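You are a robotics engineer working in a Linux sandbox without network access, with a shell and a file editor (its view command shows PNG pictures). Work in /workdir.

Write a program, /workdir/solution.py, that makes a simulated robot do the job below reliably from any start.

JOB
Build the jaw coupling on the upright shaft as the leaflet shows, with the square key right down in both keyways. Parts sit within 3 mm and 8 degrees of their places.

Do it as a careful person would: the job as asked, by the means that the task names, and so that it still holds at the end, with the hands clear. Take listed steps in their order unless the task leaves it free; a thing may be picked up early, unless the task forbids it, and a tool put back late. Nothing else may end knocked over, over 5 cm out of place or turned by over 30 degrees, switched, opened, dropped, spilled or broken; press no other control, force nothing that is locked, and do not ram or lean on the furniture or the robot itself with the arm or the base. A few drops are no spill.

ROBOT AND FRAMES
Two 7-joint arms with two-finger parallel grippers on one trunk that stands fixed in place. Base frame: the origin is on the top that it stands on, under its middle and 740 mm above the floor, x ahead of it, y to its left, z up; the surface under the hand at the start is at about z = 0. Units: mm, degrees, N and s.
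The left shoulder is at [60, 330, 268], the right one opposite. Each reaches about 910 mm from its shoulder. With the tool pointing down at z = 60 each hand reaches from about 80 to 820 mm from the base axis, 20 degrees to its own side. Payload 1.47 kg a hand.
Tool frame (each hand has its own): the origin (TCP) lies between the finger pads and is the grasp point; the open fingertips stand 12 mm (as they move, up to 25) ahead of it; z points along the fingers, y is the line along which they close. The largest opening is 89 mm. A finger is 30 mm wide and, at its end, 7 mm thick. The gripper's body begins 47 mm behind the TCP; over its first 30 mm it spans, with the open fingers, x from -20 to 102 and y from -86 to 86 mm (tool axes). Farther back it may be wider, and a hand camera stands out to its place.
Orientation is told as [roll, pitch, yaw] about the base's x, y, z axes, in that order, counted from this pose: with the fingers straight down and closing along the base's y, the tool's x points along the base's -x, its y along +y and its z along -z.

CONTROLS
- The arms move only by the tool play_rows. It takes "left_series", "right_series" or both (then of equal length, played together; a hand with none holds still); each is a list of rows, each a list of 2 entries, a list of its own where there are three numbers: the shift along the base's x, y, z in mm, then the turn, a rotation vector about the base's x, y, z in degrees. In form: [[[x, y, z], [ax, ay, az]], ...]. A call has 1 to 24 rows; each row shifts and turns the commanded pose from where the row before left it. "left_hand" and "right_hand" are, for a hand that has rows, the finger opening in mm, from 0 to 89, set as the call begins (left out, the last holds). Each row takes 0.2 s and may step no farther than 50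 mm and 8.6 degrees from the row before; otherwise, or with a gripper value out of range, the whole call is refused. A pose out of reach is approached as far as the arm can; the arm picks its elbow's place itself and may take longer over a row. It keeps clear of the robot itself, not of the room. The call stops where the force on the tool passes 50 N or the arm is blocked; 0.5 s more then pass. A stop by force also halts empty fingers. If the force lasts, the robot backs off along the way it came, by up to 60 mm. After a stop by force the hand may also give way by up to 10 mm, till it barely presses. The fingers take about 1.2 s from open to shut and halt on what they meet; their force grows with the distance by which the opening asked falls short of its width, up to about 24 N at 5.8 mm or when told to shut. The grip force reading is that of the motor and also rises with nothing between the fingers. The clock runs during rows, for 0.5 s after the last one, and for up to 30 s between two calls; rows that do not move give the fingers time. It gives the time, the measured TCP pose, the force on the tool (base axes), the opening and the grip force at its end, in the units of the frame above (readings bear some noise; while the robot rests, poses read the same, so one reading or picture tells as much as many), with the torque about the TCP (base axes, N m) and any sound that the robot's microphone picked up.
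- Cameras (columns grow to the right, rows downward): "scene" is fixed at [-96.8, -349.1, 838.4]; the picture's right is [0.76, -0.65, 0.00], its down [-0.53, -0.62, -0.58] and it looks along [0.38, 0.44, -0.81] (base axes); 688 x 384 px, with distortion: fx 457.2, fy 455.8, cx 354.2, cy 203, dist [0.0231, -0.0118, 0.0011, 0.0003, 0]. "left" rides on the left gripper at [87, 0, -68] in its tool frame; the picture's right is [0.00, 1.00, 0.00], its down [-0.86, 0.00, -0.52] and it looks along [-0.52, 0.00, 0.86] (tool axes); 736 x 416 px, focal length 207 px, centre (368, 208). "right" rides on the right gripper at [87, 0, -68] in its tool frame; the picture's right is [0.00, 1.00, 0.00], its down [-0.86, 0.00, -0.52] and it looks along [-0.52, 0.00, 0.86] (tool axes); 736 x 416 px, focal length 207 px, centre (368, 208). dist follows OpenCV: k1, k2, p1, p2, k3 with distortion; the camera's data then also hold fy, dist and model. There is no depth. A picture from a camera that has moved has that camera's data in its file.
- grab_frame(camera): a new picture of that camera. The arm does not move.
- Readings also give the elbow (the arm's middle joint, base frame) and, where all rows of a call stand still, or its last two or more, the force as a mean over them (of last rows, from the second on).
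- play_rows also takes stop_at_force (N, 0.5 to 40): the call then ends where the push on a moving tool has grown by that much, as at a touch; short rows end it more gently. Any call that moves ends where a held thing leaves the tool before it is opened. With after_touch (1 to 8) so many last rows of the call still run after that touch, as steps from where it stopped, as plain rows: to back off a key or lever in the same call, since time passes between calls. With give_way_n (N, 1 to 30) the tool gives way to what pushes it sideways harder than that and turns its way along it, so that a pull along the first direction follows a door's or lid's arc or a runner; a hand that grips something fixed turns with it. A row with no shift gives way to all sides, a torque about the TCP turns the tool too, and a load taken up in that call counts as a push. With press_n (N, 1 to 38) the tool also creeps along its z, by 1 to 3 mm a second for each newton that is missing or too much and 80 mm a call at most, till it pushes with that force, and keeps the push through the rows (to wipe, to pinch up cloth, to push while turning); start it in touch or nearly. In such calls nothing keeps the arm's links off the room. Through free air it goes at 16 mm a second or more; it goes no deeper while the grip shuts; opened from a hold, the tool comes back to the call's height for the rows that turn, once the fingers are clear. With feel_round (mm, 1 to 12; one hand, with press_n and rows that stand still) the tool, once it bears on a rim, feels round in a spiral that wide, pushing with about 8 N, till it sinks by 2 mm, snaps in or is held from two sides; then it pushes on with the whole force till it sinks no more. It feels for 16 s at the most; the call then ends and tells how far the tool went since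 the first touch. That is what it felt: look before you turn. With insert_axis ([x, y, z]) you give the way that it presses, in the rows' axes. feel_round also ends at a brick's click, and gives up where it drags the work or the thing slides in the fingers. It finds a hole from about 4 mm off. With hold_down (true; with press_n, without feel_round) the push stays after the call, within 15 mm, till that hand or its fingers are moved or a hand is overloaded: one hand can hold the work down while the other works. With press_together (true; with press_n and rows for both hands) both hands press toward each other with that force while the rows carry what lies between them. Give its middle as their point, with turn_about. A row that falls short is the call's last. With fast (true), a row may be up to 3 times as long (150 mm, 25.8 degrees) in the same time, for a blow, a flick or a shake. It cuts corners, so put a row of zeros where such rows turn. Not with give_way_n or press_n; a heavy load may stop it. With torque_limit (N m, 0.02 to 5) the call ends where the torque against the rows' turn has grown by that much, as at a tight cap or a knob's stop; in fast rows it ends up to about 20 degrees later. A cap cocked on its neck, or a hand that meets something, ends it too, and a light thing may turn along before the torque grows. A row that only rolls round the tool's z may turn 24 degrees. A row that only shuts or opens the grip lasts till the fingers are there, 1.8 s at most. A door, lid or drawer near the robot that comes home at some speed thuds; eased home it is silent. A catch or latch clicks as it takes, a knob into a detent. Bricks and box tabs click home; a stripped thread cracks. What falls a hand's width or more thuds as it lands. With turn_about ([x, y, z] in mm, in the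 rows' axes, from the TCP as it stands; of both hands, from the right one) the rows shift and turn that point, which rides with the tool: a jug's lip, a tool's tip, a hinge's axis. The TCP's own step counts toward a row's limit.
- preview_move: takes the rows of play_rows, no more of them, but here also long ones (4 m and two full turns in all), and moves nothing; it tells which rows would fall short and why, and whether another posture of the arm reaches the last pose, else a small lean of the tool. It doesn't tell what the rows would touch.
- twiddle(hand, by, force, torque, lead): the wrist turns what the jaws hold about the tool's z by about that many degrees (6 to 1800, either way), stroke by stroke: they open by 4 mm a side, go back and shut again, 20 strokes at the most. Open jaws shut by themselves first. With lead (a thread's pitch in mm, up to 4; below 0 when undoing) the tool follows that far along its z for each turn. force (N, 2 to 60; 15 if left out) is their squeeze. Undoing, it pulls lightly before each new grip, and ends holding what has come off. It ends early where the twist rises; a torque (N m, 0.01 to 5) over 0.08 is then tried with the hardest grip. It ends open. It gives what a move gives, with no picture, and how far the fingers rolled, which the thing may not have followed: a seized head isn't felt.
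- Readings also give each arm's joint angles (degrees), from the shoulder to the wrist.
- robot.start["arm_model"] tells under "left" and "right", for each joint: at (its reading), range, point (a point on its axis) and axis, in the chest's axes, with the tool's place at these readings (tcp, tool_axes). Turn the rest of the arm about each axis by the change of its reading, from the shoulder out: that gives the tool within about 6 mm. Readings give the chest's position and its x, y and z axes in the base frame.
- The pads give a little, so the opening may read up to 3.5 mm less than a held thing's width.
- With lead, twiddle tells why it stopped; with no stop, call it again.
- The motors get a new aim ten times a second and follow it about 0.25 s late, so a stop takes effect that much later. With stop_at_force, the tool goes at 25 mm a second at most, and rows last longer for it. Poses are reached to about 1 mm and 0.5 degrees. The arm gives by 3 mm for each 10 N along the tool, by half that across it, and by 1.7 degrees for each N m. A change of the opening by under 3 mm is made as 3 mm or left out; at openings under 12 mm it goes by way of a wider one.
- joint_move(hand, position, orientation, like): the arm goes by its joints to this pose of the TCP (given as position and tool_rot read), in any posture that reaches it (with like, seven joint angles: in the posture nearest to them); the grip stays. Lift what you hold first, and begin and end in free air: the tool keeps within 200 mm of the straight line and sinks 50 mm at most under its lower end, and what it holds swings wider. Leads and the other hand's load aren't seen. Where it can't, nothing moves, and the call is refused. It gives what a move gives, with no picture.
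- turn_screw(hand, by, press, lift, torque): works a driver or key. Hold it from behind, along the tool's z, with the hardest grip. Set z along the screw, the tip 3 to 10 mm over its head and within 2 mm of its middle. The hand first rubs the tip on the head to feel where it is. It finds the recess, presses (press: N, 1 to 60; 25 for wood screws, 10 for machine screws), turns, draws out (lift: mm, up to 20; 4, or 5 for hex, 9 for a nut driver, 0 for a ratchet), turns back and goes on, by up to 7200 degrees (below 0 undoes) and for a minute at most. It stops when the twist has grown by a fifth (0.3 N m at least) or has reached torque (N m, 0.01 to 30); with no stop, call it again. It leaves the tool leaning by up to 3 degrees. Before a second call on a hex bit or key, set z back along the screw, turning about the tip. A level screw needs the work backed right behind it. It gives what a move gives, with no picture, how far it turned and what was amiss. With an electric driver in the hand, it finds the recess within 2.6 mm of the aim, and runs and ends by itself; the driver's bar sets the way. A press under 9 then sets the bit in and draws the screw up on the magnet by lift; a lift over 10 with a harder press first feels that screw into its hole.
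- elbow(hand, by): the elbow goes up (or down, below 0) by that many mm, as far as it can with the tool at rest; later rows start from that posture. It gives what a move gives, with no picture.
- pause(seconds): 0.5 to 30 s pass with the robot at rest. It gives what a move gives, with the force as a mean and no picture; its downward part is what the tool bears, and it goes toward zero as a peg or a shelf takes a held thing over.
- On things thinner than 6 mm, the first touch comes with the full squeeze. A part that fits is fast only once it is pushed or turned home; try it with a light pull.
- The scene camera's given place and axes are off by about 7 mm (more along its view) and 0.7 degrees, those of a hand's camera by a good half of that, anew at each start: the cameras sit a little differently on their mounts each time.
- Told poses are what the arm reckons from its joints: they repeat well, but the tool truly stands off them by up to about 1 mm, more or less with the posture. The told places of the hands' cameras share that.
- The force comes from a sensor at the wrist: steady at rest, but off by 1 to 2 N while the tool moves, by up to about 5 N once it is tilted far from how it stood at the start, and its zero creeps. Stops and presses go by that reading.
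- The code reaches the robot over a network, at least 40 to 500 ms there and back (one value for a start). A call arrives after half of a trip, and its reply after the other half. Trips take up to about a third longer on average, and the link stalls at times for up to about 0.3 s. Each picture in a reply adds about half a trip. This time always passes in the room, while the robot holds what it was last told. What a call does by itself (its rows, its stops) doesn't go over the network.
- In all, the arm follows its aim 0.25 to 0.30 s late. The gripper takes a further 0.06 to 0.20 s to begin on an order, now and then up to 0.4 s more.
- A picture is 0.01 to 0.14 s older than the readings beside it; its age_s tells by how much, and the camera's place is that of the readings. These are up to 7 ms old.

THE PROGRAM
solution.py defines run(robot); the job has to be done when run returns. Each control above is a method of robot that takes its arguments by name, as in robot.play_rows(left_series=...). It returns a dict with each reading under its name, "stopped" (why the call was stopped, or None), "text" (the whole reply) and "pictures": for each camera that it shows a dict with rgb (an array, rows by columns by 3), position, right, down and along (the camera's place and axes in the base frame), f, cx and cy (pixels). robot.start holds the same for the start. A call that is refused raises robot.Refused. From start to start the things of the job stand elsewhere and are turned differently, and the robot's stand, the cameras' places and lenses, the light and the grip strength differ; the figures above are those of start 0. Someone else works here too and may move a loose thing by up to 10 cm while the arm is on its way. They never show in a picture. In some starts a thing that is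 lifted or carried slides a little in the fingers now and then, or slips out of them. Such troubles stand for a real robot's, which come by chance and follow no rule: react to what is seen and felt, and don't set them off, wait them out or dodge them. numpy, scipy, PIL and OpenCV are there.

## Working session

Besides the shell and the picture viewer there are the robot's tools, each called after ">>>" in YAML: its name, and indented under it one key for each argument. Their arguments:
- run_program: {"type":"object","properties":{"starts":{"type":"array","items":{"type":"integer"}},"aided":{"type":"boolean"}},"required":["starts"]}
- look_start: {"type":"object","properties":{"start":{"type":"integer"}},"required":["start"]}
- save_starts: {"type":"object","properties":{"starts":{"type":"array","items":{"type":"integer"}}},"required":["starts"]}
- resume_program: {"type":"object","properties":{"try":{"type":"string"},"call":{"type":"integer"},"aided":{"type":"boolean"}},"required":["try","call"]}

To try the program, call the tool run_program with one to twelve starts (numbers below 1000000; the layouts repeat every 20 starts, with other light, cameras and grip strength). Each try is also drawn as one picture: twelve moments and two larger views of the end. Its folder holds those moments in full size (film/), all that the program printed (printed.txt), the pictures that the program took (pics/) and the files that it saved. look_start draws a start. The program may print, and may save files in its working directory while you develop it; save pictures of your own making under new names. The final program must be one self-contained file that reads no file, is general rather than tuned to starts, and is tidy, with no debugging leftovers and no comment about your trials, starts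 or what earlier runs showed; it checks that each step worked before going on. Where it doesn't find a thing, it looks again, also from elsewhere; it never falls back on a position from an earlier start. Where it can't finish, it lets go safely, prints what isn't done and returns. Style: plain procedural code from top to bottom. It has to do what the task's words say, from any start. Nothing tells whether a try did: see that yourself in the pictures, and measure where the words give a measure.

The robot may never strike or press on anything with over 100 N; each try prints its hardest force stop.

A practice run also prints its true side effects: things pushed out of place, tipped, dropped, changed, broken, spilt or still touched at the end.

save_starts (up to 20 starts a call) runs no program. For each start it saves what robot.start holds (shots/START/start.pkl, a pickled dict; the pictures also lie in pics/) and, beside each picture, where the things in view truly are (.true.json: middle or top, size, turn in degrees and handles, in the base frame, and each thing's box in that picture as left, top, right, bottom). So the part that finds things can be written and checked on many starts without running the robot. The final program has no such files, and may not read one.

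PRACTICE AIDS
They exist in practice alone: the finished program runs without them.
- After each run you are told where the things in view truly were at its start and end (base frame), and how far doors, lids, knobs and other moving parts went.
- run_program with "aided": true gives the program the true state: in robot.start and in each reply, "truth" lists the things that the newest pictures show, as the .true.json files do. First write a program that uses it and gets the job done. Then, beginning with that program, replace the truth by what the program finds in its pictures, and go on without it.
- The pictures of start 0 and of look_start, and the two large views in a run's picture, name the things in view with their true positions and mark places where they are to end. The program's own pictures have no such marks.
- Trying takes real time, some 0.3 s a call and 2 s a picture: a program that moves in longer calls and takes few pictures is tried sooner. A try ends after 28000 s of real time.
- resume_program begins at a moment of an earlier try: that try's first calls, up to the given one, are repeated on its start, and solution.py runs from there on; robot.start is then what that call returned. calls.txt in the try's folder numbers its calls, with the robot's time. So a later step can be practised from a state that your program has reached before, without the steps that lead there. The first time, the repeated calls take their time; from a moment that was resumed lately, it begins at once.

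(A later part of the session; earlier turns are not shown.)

```bash
cd /workdir && sed -n 900,1400p solution.py
```

```text
    score, pose, name = best((*match(name, pics, point, 12), name) for name in names)
    free = fit(name, pics, pose, [20] * 6)
    askew = name in MAY_LEAN and (lean_of(free[1]) > 6 or abs(free[0][2]) > 5)
    if score > 0.08 and (score < KINDS[name].least or askew):
        tries = [(*match_fallen(name, pics, point), name) for name in names if name in MAY_LEAN]
        score, pose, name = best([(score, pose, name)] + [(score - 0.05, pose, name) for score, pose, name in tries])
    beside_housing = apart(pose[0], W['base'][0]) > 45
    return (name, pose) if score > KINDS[name].least and part_of(name) == part and beside_housing else None


def glimpse(part, pics, point):
    """Where the pictures seem to show a part in the wider neighbourhood of a point, or None."""
    score, pose = best(scan(name, pics, upright(*point[:2], floor), 70, np.arange(0, min(KINDS[name].period, 180), 15),
                            1.5 if part == 'key' else 3.0) for name in postures(part) for floor in (0, 12))
    return pose[0] * [1, 1, 0] if score > 0.1 and apart(pose[0], point) > 10 else None


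def on_table(part, afresh):
    """The shape (which tells its posture) and pose of a part on the table, and pictures that show it.
    Unless asked to start afresh, it looks first where the part was last seen."""
    last_seen = W['places'][part][:1]
    for views in (None, VIEWS, VIEWS + MORE_VIEWS)[afresh:]:
        places = last_seen
        if views:
            read_table(look_round(views), W['to do'])
            places = W['places'][part][:5] + last_seen
        for name, (point, _) in places:
            for _ in range(2):
                pics = [] if point is None else look_at(point, KINDS[name].height)
                found = pics and recognise(part, pics, point)
                if found:
                    W['places'][part] = [found]
                    return *found, pics
                point = glimpse(part, pics, point) if pics else None
    raise GiveUp(f'the {part} was not found')


def on_shaft(part, pics):
    """The pose of a part anywhere between its seat and the rim over it, or None if it is not there."""
    name, yaws = ('spacer on shaft', [0]) if part == 'spacer' else (part, np.arange(-12, 13, 3.0))
    rough = best(scan(name, pics, shifted(home(part), UP * up), 2.4, yaws)
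                 for up in np.arange(0, RIM[part] - SEAT[part] + 2, 2.0))[1]
    pose = fit(name, pics, rough, (5, 5, 5, 2, 2, 5))
    score = scan(name, pics, pose)[0]
    if pose[0][2] < SEAT[part] + 4:
        pose = fit(name, pics, upright(*pose[0][:2], SEAT[part], yaw_of(pose[1])))
    return pose if score > KINDS[part].least else None


def keyway_is_filled(pics):
    """Whether the keyway looks as bright as the shaft's end beside it, and not like a hole."""
    patch = np.array([[x, y, 25] for x in (-2, 0, 2) for y in (-2, 0, 2)]) + home('key')[0]
    shaft = patch - W['base'][1][:, 0] * 11
    key, steel = (np.array([sample(pic['rgb'], project(pic, points)[None]).mean() for pic in pics])
                  for points in (patch, shaft))
    return np.min(key / steel) > 0.4


# ---------------------------------------------------------------- taking a part

HOVER = 45.0

# The tool leans by pitch. The point of the fingertips' edge that lies edge mm from their middle comes over the
# part's middle, or shift mm beside it, and lift mm higher than usual. On the way the part is tipped over by tip.
Style = namedtuple('Style', 'pitch edge lift shift tip', defaults=(0, 0, 0, 0, 0))


def raised(style):
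    """How much higher than usual a style grips, so that the fingertips' lowest corner stays off the table."""
    return style.lift + (15 * np.sign(style.pitch) + style.edge) * np.sin(np.radians(style.pitch))


STYLES = [Style(pitch, edge, lift) for pitch in (0, -10, 10, -18, 18, -27, 27) for edge in (0, -8, 8, -12, 12)
          for lift in (0, 3.5)]
STYLES = sorted((style for style in STYLES if raised(style) < 4.8),
                key=lambda style: abs(style.pitch) + style.edge ** 2 / 6 + 6 * style.lift)


def tipping(name):
    if name == 'lying key':
        return [Style(pitch, -15, 0, 5.5, -90) for pitch in (60, 52)]
    return [Style(pitch, -8, 0, 3.8, 90) for pitch in (-28, -36)]


def grasp_pose(name, pose, yaw, style):
    """The tool pose that grips a part, yaw counted from the part's own."""
    yaw += yaw_of(pose[1])
    axes = tool_pose(pose[0], yaw, style.pitch)[1]
    middle = pose[0] + pose[1][:, 2] * (KINDS[name].tips + 4)
    point = middle + UP * (raised(style) - 4) + spin(yaw)[:, 0] * style.shift
    return point - axes @ [style.edge, 0, fingertip(KINDS[name].width)], axes


def tipped(name, goal, yaw, style):
    """The pose in which a part comes to rest at a goal when the grip has tipped it over."""
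    if not style.tip:
        return goal
    axes = goal[1] @ spin(yaw) @ turn([0, style.tip, 0]) @ spin(-yaw)
    middle = 29 if name.startswith('upturned') else 12.5
    return goal[0] + UP * middle - axes[:, 2] * KINDS[name].height / 2, axes


def opening(name):
    return KINDS[name].width + 14


def fits(hand, name, pose):
    """Whether the hand, open or shut on the part, is clear of all else at this pose."""
    return comfortable(hand, pose) and all(clearance(pose, hand_points(width)) > 0.8
                                           for width in (KINDS[name].width, opening(name) + 3))


def has_failed(grasp):
    return any(np.linalg.norm(grasp[0] - failed[0]) < 3 and np.linalg.norm(turn_between(grasp[1], failed[1])) < 20
               for failed in W['failed'])


def choose(hand, name, pose, goals, style):
    """The easiest way for a hand to take a part in some style to one of some goal poses, or None."""
    ways = []
    for yaw in range(0, 360, KINDS[name].step):
        grasp = grasp_pose(name, pose, yaw, style)
        askew = np.degrees(abs(grasp[1][:, 1] @ pose[1][:, 2]))
        if askew < 12 and fits(hand, name, grasp) and not has_failed(grasp):
            ends = [tipped(name, goal, yaw, style) for goal in goals]
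            ends = [(compose(goal, compose(invert(pose), grasp)), goal) for goal in ends]
            ends = sorted(ends, key=lambda end: abs(twist(hand, end[0])))
            ends = list(islice((end for end in ends if fits(hand, name, end[0])), 4))
            if ends:
                effort = np.linalg.norm([twist(hand, grasp), twist(hand, ends[0][0]), 15 * askew])
                ways.append((effort, yaw, grasp, ends))
    if ways:
        park(other(hand))
    for _, yaw, grasp, ends in sorted(ways, key=lambda way: way[0])[:12]:
        over = shifted(grasp, UP * HOVER)
        if can_go(hand, over, [grasp]):
            for release, goal in ends:
                onward = route(hand, over, shifted(release, UP * HOVER), hand_points(opening(name)), True)
                if can_go(hand, over, [grasp, over] + thinned(onward, 9) + [release]):
                    return dict(hand=hand, yaw=yaw, style=style, goal=goal)
    return None


def take(way, name, pose, pics):
    """Picks a part up; False if it is no longer there or is not gripped as it should be."""
    hand = way['hand']
    pics = [pic for pic in pics if pic['hand'] == hand]

    def grasp(over=0.0):
        return shifted(grasp_pose(name, pose, way['yaw'], way['style']), UP * over)

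    def look_again():
        pics.append(snap(hand))
        score, seen = scan(name, pics[-1:], pose, 3.6)
        if score < 0.6 * KINDS[name].least:
            return None
        if apart(seen[0], pose[0]) > 2.5:
            del pics[:-1]
        return fit(name, pics, seen)

    W['failed'].append(grasp())
    pose = look_again() if go(hand, grasp(HOVER), opening(name)) else None
    if pose is None:
        return False
    arrived = feel_to(hand, [grasp(HOVER - 5), grasp(6)], 4.0) and feel_to(hand, [grasp()], 1.5)
    pose = look_again() if arrived else None
    if pose is not None:
        close_on(hand, name, pose, pics[-1], way['yaw'])
        if holding(hand):
            W['failed'].pop()
        else:
            let_go(hand)
    rise(hand, 12, 4.0)
    rise(hand, HOVER - 12)
    return holding(hand)


def close_on(hand, name, pose, pic, yaw):
    """Shuts the fingers and notes how the part sits in them. The key is too dark there to be measured,
    but the pads square it and bring it to their middle."""
    arm = W[hand]
    set_fingers(hand, 0)
    if part_of(name) == 'key':
        grip = compose(invert(arm['tool']), (pose[0], spin(heading(arm['tool']) - yaw - yaw_of(pose[1])) @ pose[1]))
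        grip[0][1] = arm['middle']
    else:
        before = fit(name, [pic], pose)
        pic = snap(hand)
        after = fit(name, [pic], scan(name, [pic], before, 2.4, (-4, 0, 4))[1])
        grip = compose(invert(arm['tool']), (pose[0] + after[0] - before[0], after[1] @ before[1].T @ pose[1]))
        arm['seen'] = in_hand(name, pic, after)
    arm['held'] = (name, grip)


def in_hand(name, pic, pose):
    """Refines the pose of a held part on one picture, and gives it in the tool frame. It can only have slid
    down, turned between the pads or gone along with them."""
    tool = pic['tool']
    slack = (0.01, 1, 6, 0.01, 0.01, 4)
    return compose(invert(tool), fit(name, [pic], pose, slack, (2, 1.5, 1.5, 1.5), frame=tool[1]))


def check_grip(hand):
    """Looks at the held part and follows it if it has slid. False if it is lost or cannot be made out."""
    arm = W[hand]
    if not holding(hand) or part_of(arm['held'][0]) == 'key':
        return holding(hand)
    name, grip = arm['held']
    pic = snap(hand)
    before = compose(pic['tool'], arm['seen'])
    yaws = [0] if name == 'spacer' else np.arange(-12, 13, 3.0)
    across = pic['tool'][1][:, 1]
    rough = best(scan(name, [pic], shifted(before, across * aside - UP * drop), 0, yaws)
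                 for drop in np.arange(-3, 15, 1.0) for aside in (-1, 0, 1))[1]
    tries = [in_hand(name, pic, start) for start in (before, rough)]
    scores = [scan(name, [pic], compose(pic['tool'], seen))[0] for seen in tries]
    seen = tries[int(scores[1] > scores[0] + 0.02)]
    if max(scores) < 0.8 * KINDS[name].least:
        return False
    grip = (grip[0] + seen[0] - arm['seen'][0], seen[1] @ arm['seen'][1].T @ grip[1])
    arm.update(held=(name, grip), seen=seen, middle=0.5 * (arm['middle'] + np.clip(grip[0][1], -1, 1)))
    return True


def holding(hand):
    return W[hand]['held'] is not None and -4.5 < W[hand]['width'] - KINDS[W[hand]['held'][0]].width < 2.5


def let_go(hand):
    set_fingers(hand, opening(W[hand]['held'][0]))
    W[hand]['held'] = None


def bringing(hand, goal):
    """The tool pose that brings the held part to a pose. A slight lean of the tool is left out."""
    grip = W[hand]['held'][1]
    axes = goal[1] @ grip[1].T
    plumb = tool_pose(goal[0], heading((None, axes)))[1]
    if np.linalg.norm(turn_between(plumb, axes)) < 4:
        axes = plumb
    return goal[0] - axes @ grip[0], axes


# ---------------------------------------------------------------- moving a part about the table

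def free_spots(hand, least_reach=270):
    """Bare places within easy reach of this hand and of the one that builds, the roomiest first."""
    room = cv2.distanceTransform((np.maximum(W['fixed'], W['loose']) == 0).astype(np.uint8), cv2.DIST_L2, 3) * CELL
    easy = (room > 45) & (grid(0)[..., 0] > 150) & within(W['base'][0], 380)
    for arm, least in ((hand, 270), (W['main'], least_reach)):
        easy &= within(W[arm]['shoulder'], 570) & ~within(W[arm]['shoulder'], least)
    far = np.linalg.norm(grid(0) - W['base'][0], axis=2)
    return peaks((np.minimum(room, 85) - far / 20) * easy, 20, 55, 10)


def first_way(name, pose, goals, styles):
    """The first of some styles in which a hand can take a part to one of its goals."""
    ways = (choose(hand, name, pose, goals[hand], style) for style in styles for hand in goals)
    return next((way for way in ways if way), None)


def way_to_tip(name, pose):
    """A way to tip a fallen part through a right angle, which brings it nearer to standing as it should."""
    goals = [upright(*spot, yaw) for spot in free_spots(W['main'], 420) for yaw in range(0, 360, 30)]
    return first_way(name, pose, {W['main']: goals}, tipping(name))


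def way_aside(name, pose):
    """A way to move a part to a free place at which the building hand can take it well."""
    def handy(goal):
        grasps = [grasp_pose(name, goal, yaw, tipping(name)[0]) for yaw in (0, 180)]
        return any(abs(twist(W['main'], grasp)) < 35 and fits(W['main'], name, grasp) for grasp in grasps)

    fallen = name != part_of(name)
    foot = KINDS[name].radius * np.sin(np.radians(lean_of(pose[1])))
    goals = {}
    for hand in (W['main'], other(W['main'])):
        spots = [spot for spot in free_spots(hand, 420 if fallen else 270) if apart(spot, pose[0]) > 20 or fallen]
        goals[hand] = [(spot + UP * foot, spin(yaw - yaw_of(pose[1])) @ pose[1]) for spot in spots[:10 if fallen else 3]
                       for yaw in range(0, 360, 30) if not fallen or handy(upright(*spot, yaw))]
    return first_way(name, pose, goals, STYLES)


def set_down(hand, goal):
    """Carries the held part to a pose on the table and lets go when it rests there."""
    name = W[hand]['held'][0]
    if go(hand, shifted(bringing(hand, goal), UP * 28)) and holding(hand):
        if feel_to(hand, [shifted(bringing(hand, goal), UP * 16)], 2.0):
            feel_to(hand, [shifted(bringing(hand, goal), -UP * 5)], 0.8, 4.0)
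        let_go(hand)
        rise(hand, 15, 3.0)
        rise(hand, HOVER - 15)
        middle = compose(goal, upright(0, 0, KINDS[name].height / 2))[0]
        W['places'][part_of(name)] = [(part_of(name), upright(*middle[:2]))]


def empty_hand(hand, pose):
    """Puts down what the hand still holds: where it came from if that was the table, or at a free place.
    If it has lost the part, notes where."""
    for spot in [pose[0]] * int(pose[0][2] < 1) + free_spots(hand):
        if holding(hand):
            goals = [upright(*spot, yaw) for yaw in range(0, 360, 15)]
            goals = [goal for goal in goals if fits(hand, W[hand]['held'][0], shifted(bringing(hand, goal), UP * 4))]
            if goals:
                set_down(hand, min(goals, key=lambda goal: abs(twist(hand, bringing(hand, goal)))))
    if holding(hand):
        raise GiveUp(f'the {part_of(W[hand]["held"][0])} could not be put down')
    if W[hand]['held']:
        part = part_of(W[hand]['held'][0])
        W['places'][part] = [(part, upright(*compose(W[hand]['tool'], W[hand]['held'][1])[0][:2]))]
        W[hand]['held'] = None
        rise(hand, 30)


# ---------------------------------------------------------------- building

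ORDER = ('spacer', 'grey hub', 'key', 'spider', 'black hub')
JAW_TOP = 110.0


def deepest(part):
    """How low the part's foot can go while it is held: key and spider until the fingertips are over the jaws."""
    return JAW_TOP + 1.5 - KINDS[part].tips if part in ('key', 'spider') else SEAT[part]


def foot_height(hand):
    return compose(W[hand]['tool'], W[hand]['held'][1])[0][2]


def entered(hand, part):
    return holding(hand) and foot_height(hand) < max(deepest(part) + 1.5, RIM[part] - 8)


def rub_in(hand, part):
    """Rubs the held part on the rim in growing circles, turning it to and fro, till it sinks."""
    start = W[hand]['aim']
    for radius in (0.6, 1.2, 1.8, 2.5):
        for first in (0, 180):
            if not holding(hand) or entered(hand, part):
                return
            centre = np.r_[start[0][:2], W[hand]['aim'][0][2]]
            angles = np.arange(first, first + 180, 30)
            wiggles = 1.6 * radius * np.sin(np.radians(3 * angles))
            play(hand, [(centre + spin(angle)[:, 0] * radius, spin(wiggle) @ start[1])
                        for angle, wiggle in zip(angles, wiggles)], press_n=7)


def insert(hand, goal):
    """Brings the held part over the shaft, feels it in and lets go. It stays in the hand if it does not go in."""
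    def at(height):
        return bringing(hand, (np.r_[goal[0][:2], height], goal[1]))

    part = W[hand]['held'][0]
    end, force = (deepest(part), 7.0) if part in ('key', 'spider') else (SEAT[part] - 4, 14.0)
    if not go(hand, at(RIM[part] + 20)):
        return
    square_up(hand)
    if not check_grip(hand):
        return
    for over in (12, 6, 2):
        W[hand]['aim'] = W[hand]['tool']  # each step makes up for what the arm missed in the one before
        feel_to(hand, [at(RIM[part] + over)], 2.0)
    feel_to(hand, [at(end)], 1.0, force)
    if holding(hand) and foot_height(hand) > deepest(part) + 1.5:
        rub_in(hand, part)
        if entered(hand, part):
            feel_to(hand, [shifted(W[hand]['aim'], UP * (end - foot_height(hand)))], 1.0, force)
    if entered(hand, part):
        let_go(hand)
    rise(hand, HOVER, 6.0)


def press_down(part):
    """Pushes the key (with one finger, between the jaws) or the spider (with the shut fingers) right down.
    False if the fingertip stays too high."""
    hand = W['main']
    width, aside, top = (45, 27.5, 98) if part == 'key' else (0, 0, 111)
    point = np.r_[home(part)[0][:2], top + fingertip(width)]
    poses = [tool_pose(point, yaw_of(W['base'][1]) + yaw) for yaw in (0, 180)]
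    pose = min(poses, key=lambda pose: abs(twist(hand, pose)))
    pose = shifted(pose, -pose[1][:, 1] * aside)
    if not go(hand, shifted(pose, UP * 32), width):
        return False
    for force in (10.0, 22.0, 10.0):
        feel_to(hand, [shifted(pose, -UP * 0.5 * force)], 1.5, force)
        proud = W[hand]['tool'][0][2] - pose[0][2]
        rise(hand, 8, 4.0)
        if proud < 1.5 and force == 10:
            break
    rise(hand, HOVER - 8)
    return proud < 1.5


def inspect(part):
    """Sees whether a part sits as it should. If it is on the shaft but does not, also tells how it was found."""
    down = part not in ('key', 'spider') or press_down(part)
    shown = 'grey hub' if part == 'key' else part
    pics = look_at(W['base'][0], SEAT[shown] + KINDS[shown].height + 12)
    if not pics:
        raise GiveUp('the shaft cannot be seen')
    pose = on_shaft(shown, pics)
    if pose is None:
        return False, None
    off = wrap(yaw_of(pose[1]) - yaw_of(W['base'][1]), KINDS[shown].period)
    seated = down and pose[0][2] < SEAT[shown] + 1 and apart(pose[0], W['base'][0]) < 2.5
    seated = seated and abs(off) < (1.5 if part == 'grey hub' else 6) and (part != 'key' or keyway_is_filled(pics))
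    if seated:
        W['jaw turn'] = off
    return seated, (None if seated or part == 'key' else (part, pose, pics))


def single_out(name, pose):
    """Brings the height map up to date with the other parts, and leaves this one out of it."""
    wipe(name, pose)
    for part in W['to do']:
        for place in W['places'][part][:1]:
            if part != part_of(name) and apart(place[1][0], pose[0]) > 20:
                stamp(*place)


def make_room(part, point):
    """Moves aside another part that is in the fingers' way at a point. False if there is none to move."""
    for neighbour in W['to do']:
        if neighbour != part and any(apart(pose[0], point) < 100 for _, pose in W['places'][neighbour][:1]):
            name, pose, pics = on_table(neighbour, False)
            single_out(name, pose)
            way = way_aside(name, pose)
            if way:
                W['handled'].add(neighbour)
                if take(way, name, pose, pics):
                    set_down(way['hand'], way['goal'])
                empty_hand(way['hand'], pose)
                return True
    return False


def build(part, found=None):
    """Gets one part into its place, however often it has to be found and taken anew."""
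    misses = stuck = 0
    for _ in range(20):
        W['top'] = JAW_TOP if part in ORDER[2:] else SEAT[part]
        name, pose, pics = found or on_table(part, misses % 3 == 2)
        found = None
        single_out(name, pose)
        homes = [shifted(home(part, yaw), UP * (deepest(part) - SEAT[part]))
                 for yaw in range(0, 360, max(15, KINDS[part].period))]
        flat = lean_of(pose[1]) < 1
        direct = choose(W['main'], name, pose, homes, Style()) if flat and name == part else None
        way = direct or (way_to_tip(name, pose) if flat and name != part else None) or way_aside(name, pose)
        if way is None:
            stuck += 1
            if stuck > 3:
                raise GiveUp(f'neither hand can take the {part} where it is')
            misses = 0 if make_room(part, pose[0]) else 2
            continue
        hand = way['hand']
        W['handled'].add(part)
        misses = 0 if take(way, name, pose, pics) else misses + 1
        if holding(hand):
            (insert if direct else set_down)(hand, way['goal'])
        at_shaft = apart(W[hand]['tool'][0], W['base'][0]) < 50
        left_there = at_shaft and not holding(hand)
        empty_hand(hand, pose)
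        if left_there:
            seated, found = inspect(part)
            if seated:
                return
        if at_shaft and part == 'key':
            seated, turned_hub = inspect('grey hub')
            if not seated:
                build('grey hub', turned_hub)
    raise GiveUp(f'the {part} would not go into its place')


def clear_hands():
    """Lowers what a hand may still hold till it rests on something, lets go, and takes both hands away."""
    for hand in HANDS:
        if holding(hand):
            feel_to(hand, [shifted(W[hand]['aim'], -UP * foot_height(hand))], 2.0)
            let_go(hand)
            rise(hand, HOVER)
    W['top'] = SEAT['black hub'] + KINDS['black hub'].height
    for hand in HANDS:
        park(hand)


def run(robot):
    wake(robot)
    W.update({'to do': list(ORDER), 'jaw turn': 0.0})
    try:
        get_bearings(robot)
        for part in ORDER:
            build(part)
            W['to do'].remove(part)
        print('The coupling is built.')
    except (GiveUp, robot.Refused) as reason:
        print(f'Not done, as {reason}. Still to be built in: {", ".join(W["to do"])}.')
    clear_hands()
```

>>> run_program:
  starts: [300,301,302,303,304,305,306,307,308,309]
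  aided: false

```text
start 300: the program ran to its end; ended at 355 s after 254 calls; force stops 0; side effects: none; picture: runs/030_start300/film.png
truly, at the start (base frame, mm): brass spacer middle [454.0, 42.0, 5.0], turned 77.0 degrees; grey jaw hub middle [283.0, 237.0, 19.0], turned 49.0 degrees; square key middle [456.0, 163.0, 13.0], turned 145.0 degrees; red spider middle [231.0, -211.0, 7.0], turned -164.0 degrees; black jaw hub middle [213.0, -101.0, 19.0], turned -114.0 degrees; key block middle [405.0, 250.0, 6.0], turned -90.0 degrees; leaflet middle [656.0, 44.0, 133.0], turned -95.0 degrees
truly, at the end (base frame, mm): grey jaw hub middle [335.0, 100.0, 91.0], turned -90.0 degrees; red spider middle [335.0, 100.0, 105.0], turned -150.0 degrees; black jaw hub middle [335.0, 100.0, 118.0], turned -90.0 degrees; key block middle [405.0, 250.0, 6.0], turned -90.0 degrees
The coupling is built.

start 301: the program ran to its end; ended at 440 s after 335 calls; force stops 0; side effects: none; picture: runs/030_start301/film.png
truly, at the start (base frame, mm): brass spacer middle [180.0, -374.0, 5.0], turned -7.0 degrees; grey jaw hub middle [135.0, -192.0, 19.0], turned -79.0 degrees; square key middle [235.0, -135.0, 13.0], turned 77.0 degrees; red spider middle [301.0, -395.0, 7.0], turned 140.0 degrees; black jaw hub middle [384.0, -581.0, 19.0], turned 82.0 degrees; key block middle [355.0, -100.0, 6.0], turned -90.0 degrees; leaflet middle [624.0, -336.0, 133.0], turned -91.0 degrees
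truly, at the end (base frame, mm): brass spacer middle [285.0, -250.0, 67.0], turned 69.0 degrees; grey jaw hub middle [285.0, -250.0, 91.0], turned -90.0 degrees; square key middle [273.0, -250.0, 85.0], turned 0.0 degrees; red spider middle [285.0, -249.0, 105.0], turned 150.0 degrees; black jaw hub middle [285.0, -249.0, 118.0], turned -90.0 degrees; leaflet middle [624.0, -336.0, 133.0], turned -91.0 degrees
The coupling is built.

start 302: the program ran to its end; ended at 355 s after 246 calls; force stops 0; side effects: none; picture: runs/030_start302/film.png
truly, at the start (base frame, mm): brass spacer middle [328.0, 75.0, 5.0], turned 146.0 degrees; grey jaw hub middle [345.0, 226.0, 19.0], turned 67.0 degrees; square key middle [252.0, -13.0, 13.0], turned -145.0 degrees; red spider middle [438.0, -186.0, 7.0], turned -123.0 degrees; black jaw hub middle [343.0, -270.0, 19.0], turned 74.0 degrees; key block middle [405.0, 50.0, 6.0], turned -90.0 degrees; leaflet middle [621.0, -128.0, 133.0], turned -87.0 degrees
truly, at the end (base frame, mm): brass spacer middle [335.0, -100.0, 67.0], turned 139.0 degrees; grey jaw hub middle [335.0, -100.0, 91.0], turned -90.0 degrees; square key middle [323.0, -100.0, 85.0], turned -180.0 degrees; red spider middle [335.0, -100.0, 105.0], turned -90.0 degrees; black jaw hub middle [335.0, -99.0, 118.0], turned -90.0 degrees
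The coupling is built.

start 303: the program ran to its end; ended at 811 s after 497 calls; force stops 0; side effects: none; picture: runs/030_start303/film.png
truly, at the start (base frame, mm): brass spacer middle [98.0, -42.0, 5.0], turned 164.0 degrees; grey jaw hub middle [183.0, 270.0, 19.0], turned 69.0 degrees; square key middle [393.0, 183.0, 13.0], turned -24.0 degrees; red spider middle [397.0, -21.0, 7.0], turned 56.0 degrees; black jaw hub middle [211.0, -257.0, 19.0], turned 105.0 degrees; key block middle [355.0, 100.0, 6.0], turned -90.0 degrees; leaflet middle [581.0, -21.0, 133.0], turned -97.0 degrees
truly, at the end (base frame, mm): brass spacer middle [285.0, -50.0, 67.0], turned 104.0 degrees; grey jaw hub middle [285.0, -50.0, 91.0], turned -91.0 degrees; red spider middle [286.0, -50.0, 105.0], turned 90.0 degrees; black jaw hub middle [286.0, -50.0, 118.0], turned -90.0 degrees
The coupling is built.

start 304: the program ran to its end; ended at 511 s after 282 calls; force stops 0; side effects: none; picture: runs/030_start304/film.png
truly, at the start (base frame, mm): brass spacer middle [285.0, 122.0, 5.0], turned -95.0 degrees; grey jaw hub middle [211.0, 143.0, 19.0], turned -5.0 degrees; square key middle [492.0, 219.0, 13.0], turned 176.0 degrees; red spider middle [179.0, -152.0, 7.0], turned 102.0 degrees; black jaw hub middle [470.0, -233.0, 19.0], turned -60.0 degrees; key block middle [405.0, 150.0, 6.0], turned -90.0 degrees; leaflet middle [637.0, 57.0, 133.0], turned -96.0 degrees
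truly, at the end (base frame, mm): brass spacer middle [335.0, 0.0, 67.0], turned -114.0 degrees; grey jaw hub middle [335.0, 0.0, 91.0], turned -90.0 degrees; red spider middle [336.0, 1.0, 105.0], turned 90.0 degrees; black jaw hub middle [336.0, 1.0, 118.0], turned -90.0 degrees; key block middle [405.0, 150.0, 6.0], turned -90.0 degrees
The coupling is built.

start 305: the program ran to its end; ended at 377 s after 254 calls; force stops 0; side effects: none; picture: runs/030_start305/film.png
truly, at the start (base frame, mm): brass spacer middle [247.0, 16.0, 5.0], turned 4.0 degrees; grey jaw hub middle [434.0, -205.0, 19.0], turned 46.0 degrees; square key middle [476.0, -46.0, 13.0], turned 33.0 degrees; red spider middle [266.0, -403.0, 7.0], turned 171.0 degrees; black jaw hub middle [409.0, -474.0, 19.0], turned -55.0 degrees; key block middle [355.0, -100.0, 6.0], turned -90.0 degrees; leaflet middle [635.0, -190.0, 133.0], turned -83.0 degrees
truly, at the end (base frame, mm): brass spacer middle [285.0, -250.0, 67.0], turned -30.0 degrees; grey jaw hub middle [285.0, -250.0, 91.0], turned -89.0 degrees; red spider middle [285.0, -250.0, 105.0], turned -149.0 degrees; black jaw hub middle [286.0, -250.0, 118.0], turned -88.0 degrees
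The coupling is built.

start 306: the program ran to its end; ended at 390 s after 266 calls; force stops 0; side effects: none; picture: runs/030_start306/film.png
truly, at the start (base frame, mm): brass spacer middle [477.0, -93.0, 5.0], turned 46.0 degrees; grey jaw hub middle [467.0, 206.0, 19.0], turned 109.0 degrees; square key middle [292.0, 9.0, 13.0], turned -157.0 degrees; red spider middle [141.0, 13.0, 7.0], turned 163.0 degrees; black jaw hub middle [338.0, -239.0, 19.0], turned -139.0 degrees; key block middle [405.0, 50.0, 6.0], turned -90.0 degrees; leaflet middle [643.0, -43.0, 133.0], turned -88.0 degrees
truly, at the end (base frame, mm): brass spacer middle [335.0, -100.0, 67.0], turned 67.0 degrees; grey jaw hub middle [335.0, -100.0, 91.0], turned -90.0 degrees; square key middle [323.0, -100.0, 85.0], turned 178.0 degrees; red spider middle [335.0, -100.0, 105.0], turned 150.0 degrees; black jaw hub middle [335.0, -100.0, 118.0], turned -90.0 degrees
The coupling is built.

start 307: the program ran to its end; ended at 716 s after 524 calls; force stops 0; side effects: none; picture: runs/030_start307/film.png
truly, at the start (base frame, mm): brass spacer middle [127.0, -26.0, 5.0], turned -2.0 degrees; grey jaw hub middle [314.0, 104.0, 19.0], turned -23.0 degrees; square key middle [153.0, -85.0, 13.0], turned 67.0 degrees; red spider middle [256.0, -490.0, 7.0], turned -55.0 degrees; black jaw hub middle [79.0, -201.0, 19.0], turned 136.0 degrees; leaflet middle [489.0, -187.0, 133.0], turned -78.0 degrees; key block middle [305.0, -50.0, 6.0], turned -90.0 degrees
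truly, at the end (base frame, mm): grey jaw hub middle [235.0, -200.0, 91.0], turned -89.0 degrees; red spider middle [235.0, -199.0, 105.0], turned 31.0 degrees; black jaw hub middle [236.0, -199.0, 118.0], turned -90.0 degrees; leaflet middle [489.0, -187.0, 133.0], turned -78.0 degrees
The coupling is built.

start 308: the program ran to its end; ended at 403 s after 248 calls; force stops 0; side effects: none; picture: runs/030_start308/film.png
truly, at the start (base frame, mm): brass spacer middle [469.0, -68.0, 5.0], turned 78.0 degrees; grey jaw hub middle [315.0, 126.0, 19.0], turned 30.0 degrees; square key middle [500.0, 160.0, 13.0], turned -95.0 degrees; red spider middle [368.0, -161.0, 7.0], turned -136.0 degrees; black jaw hub middle [250.0, -114.0, 19.0], turned 97.0 degrees; key block middle [405.0, 150.0, 6.0], turned -90.0 degrees; leaflet middle [656.0, -68.0, 133.0], turned -84.0 degrees
truly, at the end (base frame, mm): brass spacer middle [335.0, 0.0, 67.0], turned 72.0 degrees; grey jaw hub middle [335.0, 0.0, 91.0], turned -90.0 degrees; red spider middle [335.0, -1.0, 105.0], turned -150.0 degrees; black jaw hub middle [336.0, -1.0, 118.0], turned -90.0 degrees; key block middle [405.0, 150.0, 6.0], turned -90.0 degrees
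The coupling is built.

start 309: the program ran to its end; ended at 424 s after 278 calls; force stops 0; side effects: none; picture: runs/030_start309/film.png
truly, at the start (base frame, mm): brass spacer middle [466.0, 70.0, 5.0], turned -16.0 degrees; grey jaw hub middle [215.0, 75.0, 19.0], turned -93.0 degrees; square key middle [483.0, 125.0, 13.0], turned 67.0 degrees; red spider middle [465.0, -160.0, 7.0], turned 1.0 degrees; black jaw hub middle [182.0, -175.0, 19.0], turned -160.0 degrees; key block middle [405.0, 150.0, 6.0], turned -90.0 degrees; leaflet middle [687.0, 90.0, 133.0], turned -99.0 degrees
truly, at the end (base frame, mm): brass spacer middle [335.0, 0.0, 67.0], turned -38.0 degrees; grey jaw hub middle [335.0, 0.0, 91.0], turned -91.0 degrees; red spider middle [336.0, 0.0, 105.0], turned 29.0 degrees; black jaw hub middle [337.0, 0.0, 118.0], turned -91.0 degrees; key block middle [405.0, 150.0, 6.0], turned -90.0 degrees
The coupling is built.
```

>>> run_program:
  starts: [310,311,312,313,314,315,316,317,318,319]
  aided: false

```text
start 310: the program ran to its end; ended at 376 s after 251 calls; force stops 0; side effects: none; picture: runs/031_start310/film.png
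truly, at the start (base frame, mm): brass spacer middle [143.0, 56.0, 5.0], turned -152.0 degrees; grey jaw hub middle [416.0, -2.0, 19.0], turned -150.0 degrees; square key middle [408.0, 265.0, 13.0], turned -96.0 degrees; red spider middle [440.0, -254.0, 7.0], turned 71.0 degrees; black jaw hub middle [355.0, -121.0, 19.0], turned -180.0 degrees; key block middle [355.0, 200.0, 6.0], turned -90.0 degrees; leaflet middle [643.0, 137.0, 133.0], turned -95.0 degrees
truly, at the end (base frame, mm): brass spacer middle [285.0, 50.0, 67.0], turned -117.0 degrees; grey jaw hub middle [285.0, 50.0, 91.0], turned -92.0 degrees; red spider middle [286.0, 50.0, 105.0], turned 88.0 degrees; black jaw hub middle [287.0, 50.0, 118.0], turned -91.0 degrees; key block middle [355.0, 200.0, 6.0], turned -90.0 degrees
The coupling is built.

start 311: the program ran to its end; ended at 392 s after 306 calls; force stops 0; side effects: none; picture: runs/031_start311/film.png
truly, at the start (base frame, mm): brass spacer middle [227.0, 5.0, 5.0], turned 34.0 degrees; grey jaw hub middle [228.0, 248.0, 19.0], turned 2.0 degrees; square key middle [435.0, 130.0, 13.0], turned 152.0 degrees; red spider middle [303.0, -224.0, 7.0], turned 122.0 degrees; black jaw hub middle [449.0, 12.0, 19.0], turned 53.0 degrees; key block middle [405.0, 250.0, 6.0], turned -90.0 degrees
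truly, at the end (base frame, mm): grey jaw hub middle [335.0, 100.0, 91.0], turned -90.0 degrees; red spider middle [335.0, 99.0, 105.0], turned 150.0 degrees; black jaw hub middle [334.0, 99.0, 118.0], turned -90.0 degrees; key block middle [405.0, 250.0, 6.0], turned -90.0 degrees
The coupling is built.

start 312: the program ran to its end; ended at 325 s after 247 calls; force stops 0; side effects: none; picture: runs/031_start312/film.png
truly, at the start (base frame, mm): brass spacer middle [472.0, -139.0, 5.0], turned -86.0 degrees; grey jaw hub middle [371.0, 181.0, 19.0], turned -49.0 degrees; square key middle [257.0, 51.0, 13.0], turned 149.0 degrees; red spider middle [407.0, -261.0, 7.0], turned -134.0 degrees; black jaw hub middle [210.0, -116.0, 19.0], turned 22.0 degrees; key block middle [405.0, 50.0, 6.0], turned -90.0 degrees; leaflet middle [651.0, -201.0, 133.0], turned -103.0 degrees
truly, at the end (base frame, mm): brass spacer middle [335.0, -100.0, 67.0], turned -73.0 degrees; grey jaw hub middle [335.0, -100.0, 91.0], turned -90.0 degrees; square key middle [323.0, -100.0, 85.0], turned 88.0 degrees; red spider middle [336.0, -100.0, 105.0], turned -90.0 degrees; black jaw hub middle [336.0, -100.0, 118.0], turned -91.0 degrees
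The coupling is built.

start 313: the program ran to its end; ended at 497 s after 297 calls; force stops 0; side effects: none; picture: runs/031_start313/film.png
truly, at the start (base frame, mm): brass spacer middle [472.0, -58.0, 5.0], turned -57.0 degrees; grey jaw hub middle [346.0, 226.0, 19.0], turned -103.0 degrees; square key middle [351.0, 162.0, 13.0], turned 98.0 degrees; red spider middle [364.0, -274.0, 7.0], turned -71.0 degrees; black jaw hub middle [420.0, -172.0, 19.0], turned 57.0 degrees; key block middle [405.0, 150.0, 6.0], turned -90.0 degrees; leaflet middle [680.0, -78.0, 133.0], turned -97.0 degrees
truly, at the end (base frame, mm): brass spacer middle [335.0, 0.0, 67.0], turned -47.0 degrees; grey jaw hub middle [335.0, 0.0, 91.0], turned -90.0 degrees; red spider middle [336.0, 0.0, 105.0], turned -30.0 degrees
The coupling is built.

start 314: the program ran to its end; ended at 445 s after 343 calls; force stops 0; side effects: none; picture: runs/031_start314/film.png
truly, at the start (base frame, mm): brass spacer middle [478.0, -67.0, 5.0], turned 4.0 degrees; grey jaw hub middle [410.0, 170.0, 19.0], turned -22.0 degrees; square key middle [441.0, -4.0, 13.0], turned 115.0 degrees; red spider middle [208.0, -147.0, 7.0], turned 83.0 degrees; black jaw hub middle [281.0, -243.0, 19.0], turned 1.0 degrees; key block middle [405.0, 50.0, 6.0], turned -90.0 degrees; leaflet middle [693.0, -198.0, 133.0], turned -84.0 degrees
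truly, at the end (base frame, mm): brass spacer middle [335.0, -100.0, 67.0], turned -154.0 degrees; grey jaw hub middle [335.0, -100.0, 91.0], turned -91.0 degrees; red spider middle [336.0, -100.0, 105.0], turned 29.0 degrees; black jaw hub middle [336.0, -100.0, 118.0], turned -91.0 degrees
The coupling is built.

start 315: the program ran to its end; ended at 421 s after 279 calls; force stops 0; side effects: none; picture: runs/031_start315/film.png
truly, at the start (base frame, mm): brass spacer middle [214.0, -291.0, 5.0], turned -115.0 degrees; grey jaw hub middle [237.0, -140.0, 19.0], turned 2.0 degrees; square key middle [450.0, -141.0, 13.0], turned -164.0 degrees; red spider middle [493.0, -475.0, 7.0], turned 8.0 degrees; black jaw hub middle [475.0, -215.0, 19.0], turned -155.0 degrees; key block middle [405.0, -100.0, 6.0], turned -90.0 degrees
truly, at the end (base frame, mm): brass spacer middle [335.0, -250.0, 67.0], turned -159.0 degrees; grey jaw hub middle [335.0, -250.0, 91.0], turned -90.0 degrees; red spider middle [335.0, -250.0, 105.0], turned 30.0 degrees; black jaw hub middle [336.0, -250.0, 118.0], turned -90.0 degrees
The coupling is built.

start 316: the program ran to its end; ended at 404 s after 273 calls; force stops 0; side effects: none; picture: runs/031_start316/film.png
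truly, at the start (base frame, mm): brass spacer middle [307.0, -162.0, 5.0], turned -118.0 degrees; grey jaw hub middle [493.0, 238.0, 19.0], turned -21.0 degrees; square key middle [306.0, 176.0, 13.0], turned -54.0 degrees; red spider middle [176.0, 15.0, 7.0], turned -10.0 degrees; black jaw hub middle [216.0, -286.0, 19.0], turned 49.0 degrees; leaflet middle [629.0, -36.0, 133.0], turned -83.0 degrees; key block middle [289.0, 145.0, 6.0], turned -69.0 degrees
truly, at the end (base frame, mm): brass spacer middle [335.0, 0.0, 67.0], turned -96.0 degrees; grey jaw hub middle [335.0, 0.0, 91.0], turned -89.0 degrees; red spider middle [335.0, -1.0, 105.0], turned 32.0 degrees; black jaw hub middle [335.0, -1.0, 118.0], turned -88.0 degrees; key block middle [289.0, 145.0, 6.0], turned -69.0 degrees
The coupling is built.

start 317: the program ran to its end; ended at 612 s after 332 calls; force stops 0; side effects: none; picture: runs/031_start317/film.png
truly, at the start (base frame, mm): brass spacer middle [265.0, 153.0, 5.0], turned 8.0 degrees; grey jaw hub middle [145.0, 88.0, 19.0], turned 56.0 degrees; square key middle [254.0, 12.0, 4.0], turned 102.0 degrees; red spider middle [449.0, -180.0, 7.0], turned -80.0 degrees; black jaw hub middle [321.0, -134.0, 19.0], turned -35.0 degrees; key block middle [405.0, 150.0, 6.0], turned -90.0 degrees; leaflet middle [706.0, 50.0, 133.0], turned -94.0 degrees
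truly, at the end (base frame, mm): brass spacer middle [335.0, 0.0, 67.0], turned 1.0 degrees; grey jaw hub middle [335.0, 0.0, 91.0], turned -89.0 degrees; red spider middle [335.0, -1.0, 105.0], turned -89.0 degrees; black jaw hub middle [336.0, -1.0, 118.0], turned -89.0 degrees; key block middle [405.0, 150.0, 6.0], turned -90.0 degrees
The coupling is built.

start 318: the program ran to its end; ended at 407 s after 297 calls; force stops 0; side effects: none; picture: runs/031_start318/film.png
truly, at the start (base frame, mm): brass spacer middle [294.0, 115.0, 5.0], turned -147.0 degrees; grey jaw hub middle [110.0, -4.0, 19.0], turned 76.0 degrees; square key middle [414.0, 149.0, 13.0], turned 107.0 degrees; red spider middle [218.0, -192.0, 7.0], turned -132.0 degrees; black jaw hub middle [473.0, -151.0, 19.0], turned 22.0 degrees; key block middle [355.0, 100.0, 6.0], turned -90.0 degrees; leaflet middle [656.0, -68.0, 133.0], turned -84.0 degrees
truly, at the end (base frame, mm): brass spacer middle [285.0, -50.0, 67.0], turned -121.0 degrees; grey jaw hub middle [285.0, -50.0, 91.0], turned -89.0 degrees; red spider middle [286.0, -50.0, 105.0], turned -149.0 degrees; black jaw hub middle [286.0, -50.0, 118.0], turned -89.0 degrees
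The coupling is built.

start 319: the program ran to its end; ended at 352 s after 252 calls; force stops 0; side effects: none; picture: runs/031_start319/film.png
truly, at the start (base frame, mm): brass spacer middle [354.0, -122.0, 5.0], turned -17.0 degrees; grey jaw hub middle [322.0, 201.0, 19.0], turned -64.0 degrees; square key middle [470.0, 205.0, 13.0], turned 133.0 degrees; red spider middle [283.0, -162.0, 7.0], turned -76.0 degrees; black jaw hub middle [179.0, -59.0, 19.0], turned -36.0 degrees; leaflet middle [614.0, -93.0, 133.0], turned -87.0 degrees; key block middle [405.0, 150.0, 6.0], turned -90.0 degrees
truly, at the end (base frame, mm): brass spacer middle [335.0, 0.0, 67.0], turned -5.0 degrees; grey jaw hub middle [335.0, 0.0, 91.0], turned -89.0 degrees; red spider middle [335.0, 0.0, 105.0], turned -90.0 degrees; black jaw hub middle [335.0, 0.0, 118.0], turned -90.0 degrees; key block middle [405.0, 150.0, 6.0], turned -90.0 degrees
The coupling is built.
```

View /workdir/runs/030_start303/film.png

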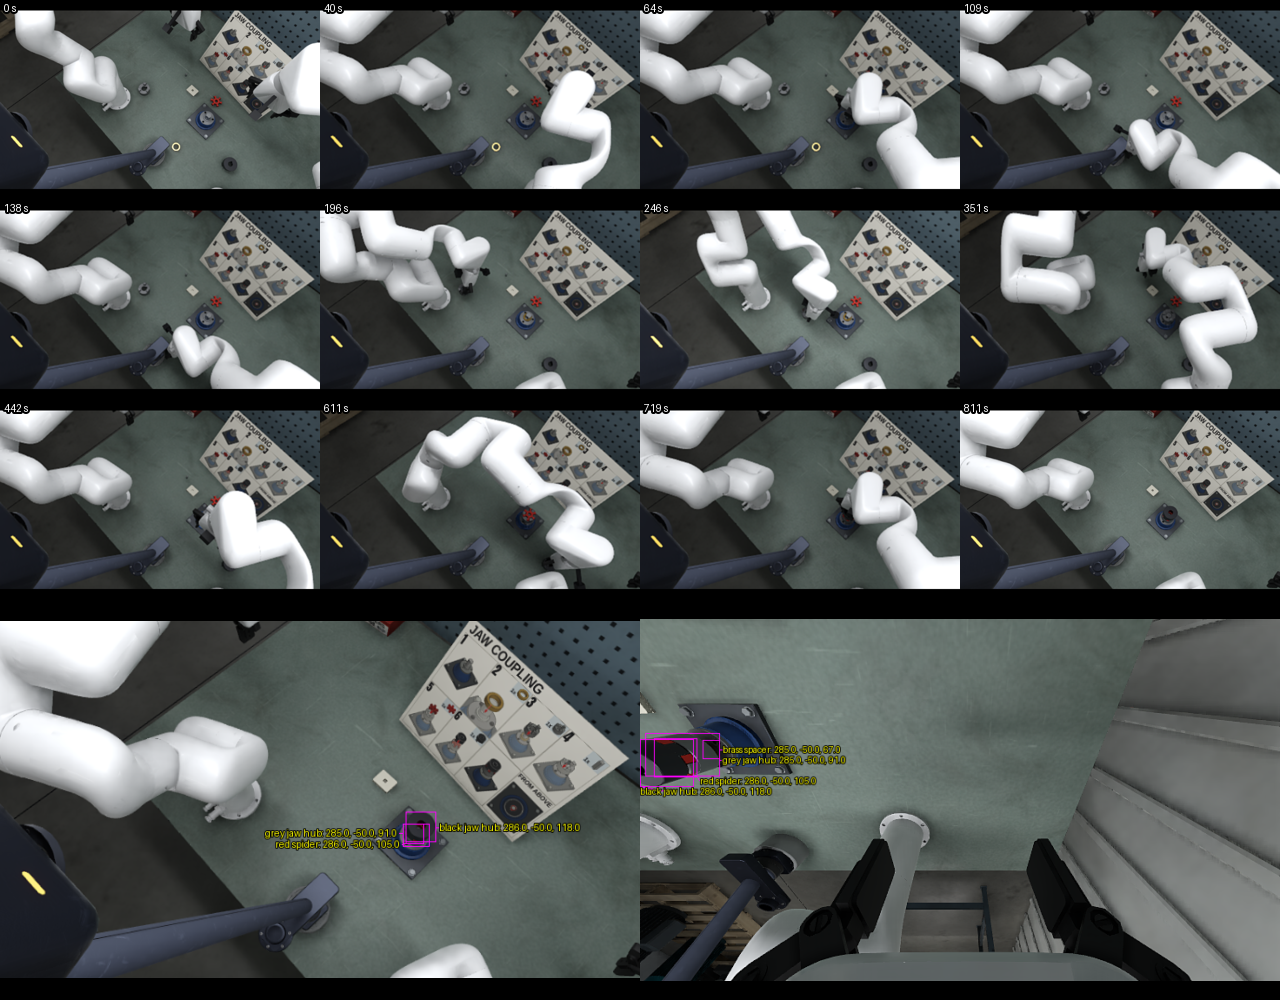

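View /workdir/runs/031_start313/film.png

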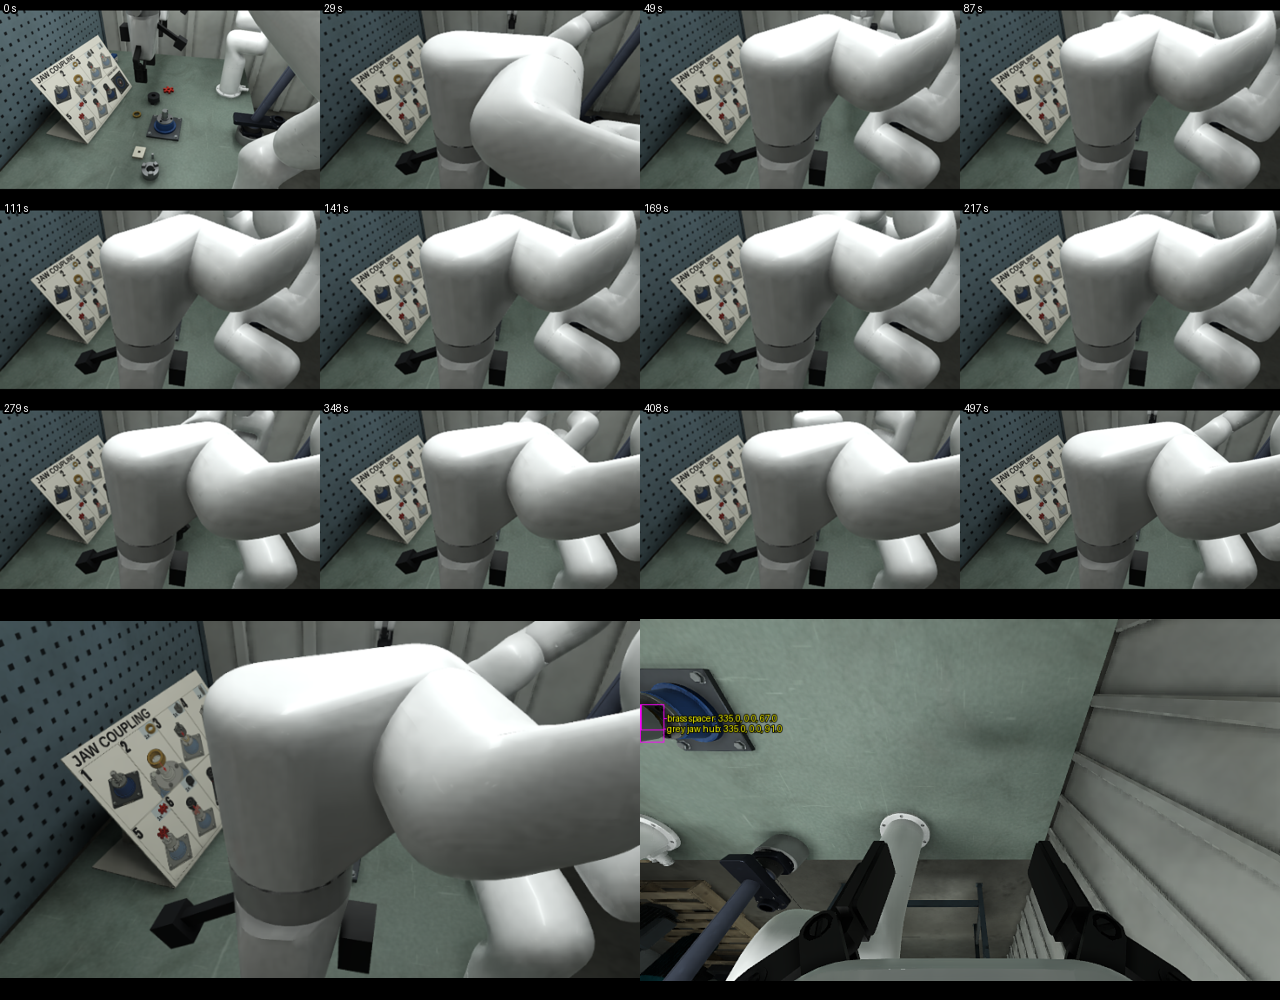

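```bash
cd /workdir && ls runs/031_start313 runs/031_start313/film; ls runs/031_start313/pics | tail -20; tail -30 runs/031_start313/calls.txt | cut -c1-260; cat w/sum.sh; cat w/s4.py
```

```text
runs/031_start313:
calls.txt
film
film.png
pics
printed.txt
solution.py

runs/031_start313/film:
00_0s.png
01_29s.png
02_49s.png
03_87s.png
04_111s.png
05_141s.png
06_169s.png
07_217s.png
08_279s.png
09_348s.png
10_408s.png
11_497s.png
292_right.json
292_right.png
296_right.json
296_right.png
300_right.json
300_right.png
303_right.json
303_right.png
308_right.json
308_right.png
311_right.json
311_right.png
315_right.json
315_right.png
321_right.json
321_right.png
332_right.json
332_right.png
335_right.json
335_right.png
268 441.8 s play_rows
269 445.7 s play_rows
270 446.0 s grab_frame
271 449.3 s play_rows
272 451.0 s play_rows
273 451.4 s grab_frame
274 454.2 s play_rows
275 455.5 s play_rows
276 455.9 s grab_frame
277 457.6 s play_rows
278 459.1 s play_rows
279 464.4 s play_rows
280 465.7 s joint_move
281 466.8 s joint_move
282 467.1 s grab_frame
283 469.5 s play_rows
284 471.2 s play_rows
285 472.6 s play_rows
286 477.1 s play_rows
287 479.6 s play_rows
288 482.1 s play_rows
289 482.5 s preview_move
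290 484.2 s play_rows
291 487.5 s play_rows
292 487.9 s grab_frame
293 488.4 s preview_move
294 490.1 s play_rows
295 490.4 s grab_frame
296 494.7 s play_rows
297 496.6 s joint_move
#!/bin/bash
# compact summary of a batch's logs: only what is out of the ordinary
for d in runs/$1_start$2*; do echo "== ${d#runs/}"; grep -v " keyway \| over \| seated True" $d/log.txt | awk '
/ again /{ if ($3<0.3) print "  " $0; next}
/ shaft /{ if ($(NF-2)<0.4) print "  " $0; next}
/ press /{ if ($3!="10.0" || $4>1.5) print "  " $0; next}
/ grip /{ split($4,a,","); if ($3<0.35 || a[3]+0>1.5) print "  " $0; next}
/ find /{ if ($(NF-2)<0.42 || $0 ~ /lying|upturned/) print "  " $0; next}
/ took /{ if ($(NF-2)!="(0,0,0)" || $0 ~ /lying|upturned/) print "  " $0; next}
/ down /{ z=$3; if (!(z<63.5 || (z>71 && z<73.5) || (z>93 && z<95.6) || (z>98 && z<100) || (z>106.5 && z<108.1))) print "  " $0; next} {print "  " $0}' | cut -c1-110 | sed 's/play_rows the held[^(]*() /slip /'; done
exec(open('w/lib.py').read())
# usage: run first last x y z r k
d='runs/'+sys.argv[1];P=load_run(d);a,b=int(sys.argv[2]),int(sys.argv[3]);pt=[float(v) for v in sys.argv[4:7]];r,k=(int(sys.argv[7]),int(sys.argv[8])) if len(sys.argv)>7 else (100,2)
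ims=[crop(p,pt,r,k,label=p['tag'][0]) for p in P if a<=p['call']<=b and (np.abs(project(p,np.array(pt))-[368,208])<[368,208]).all()]
save('w/a.png',mosaic(ims[:12],4))
```

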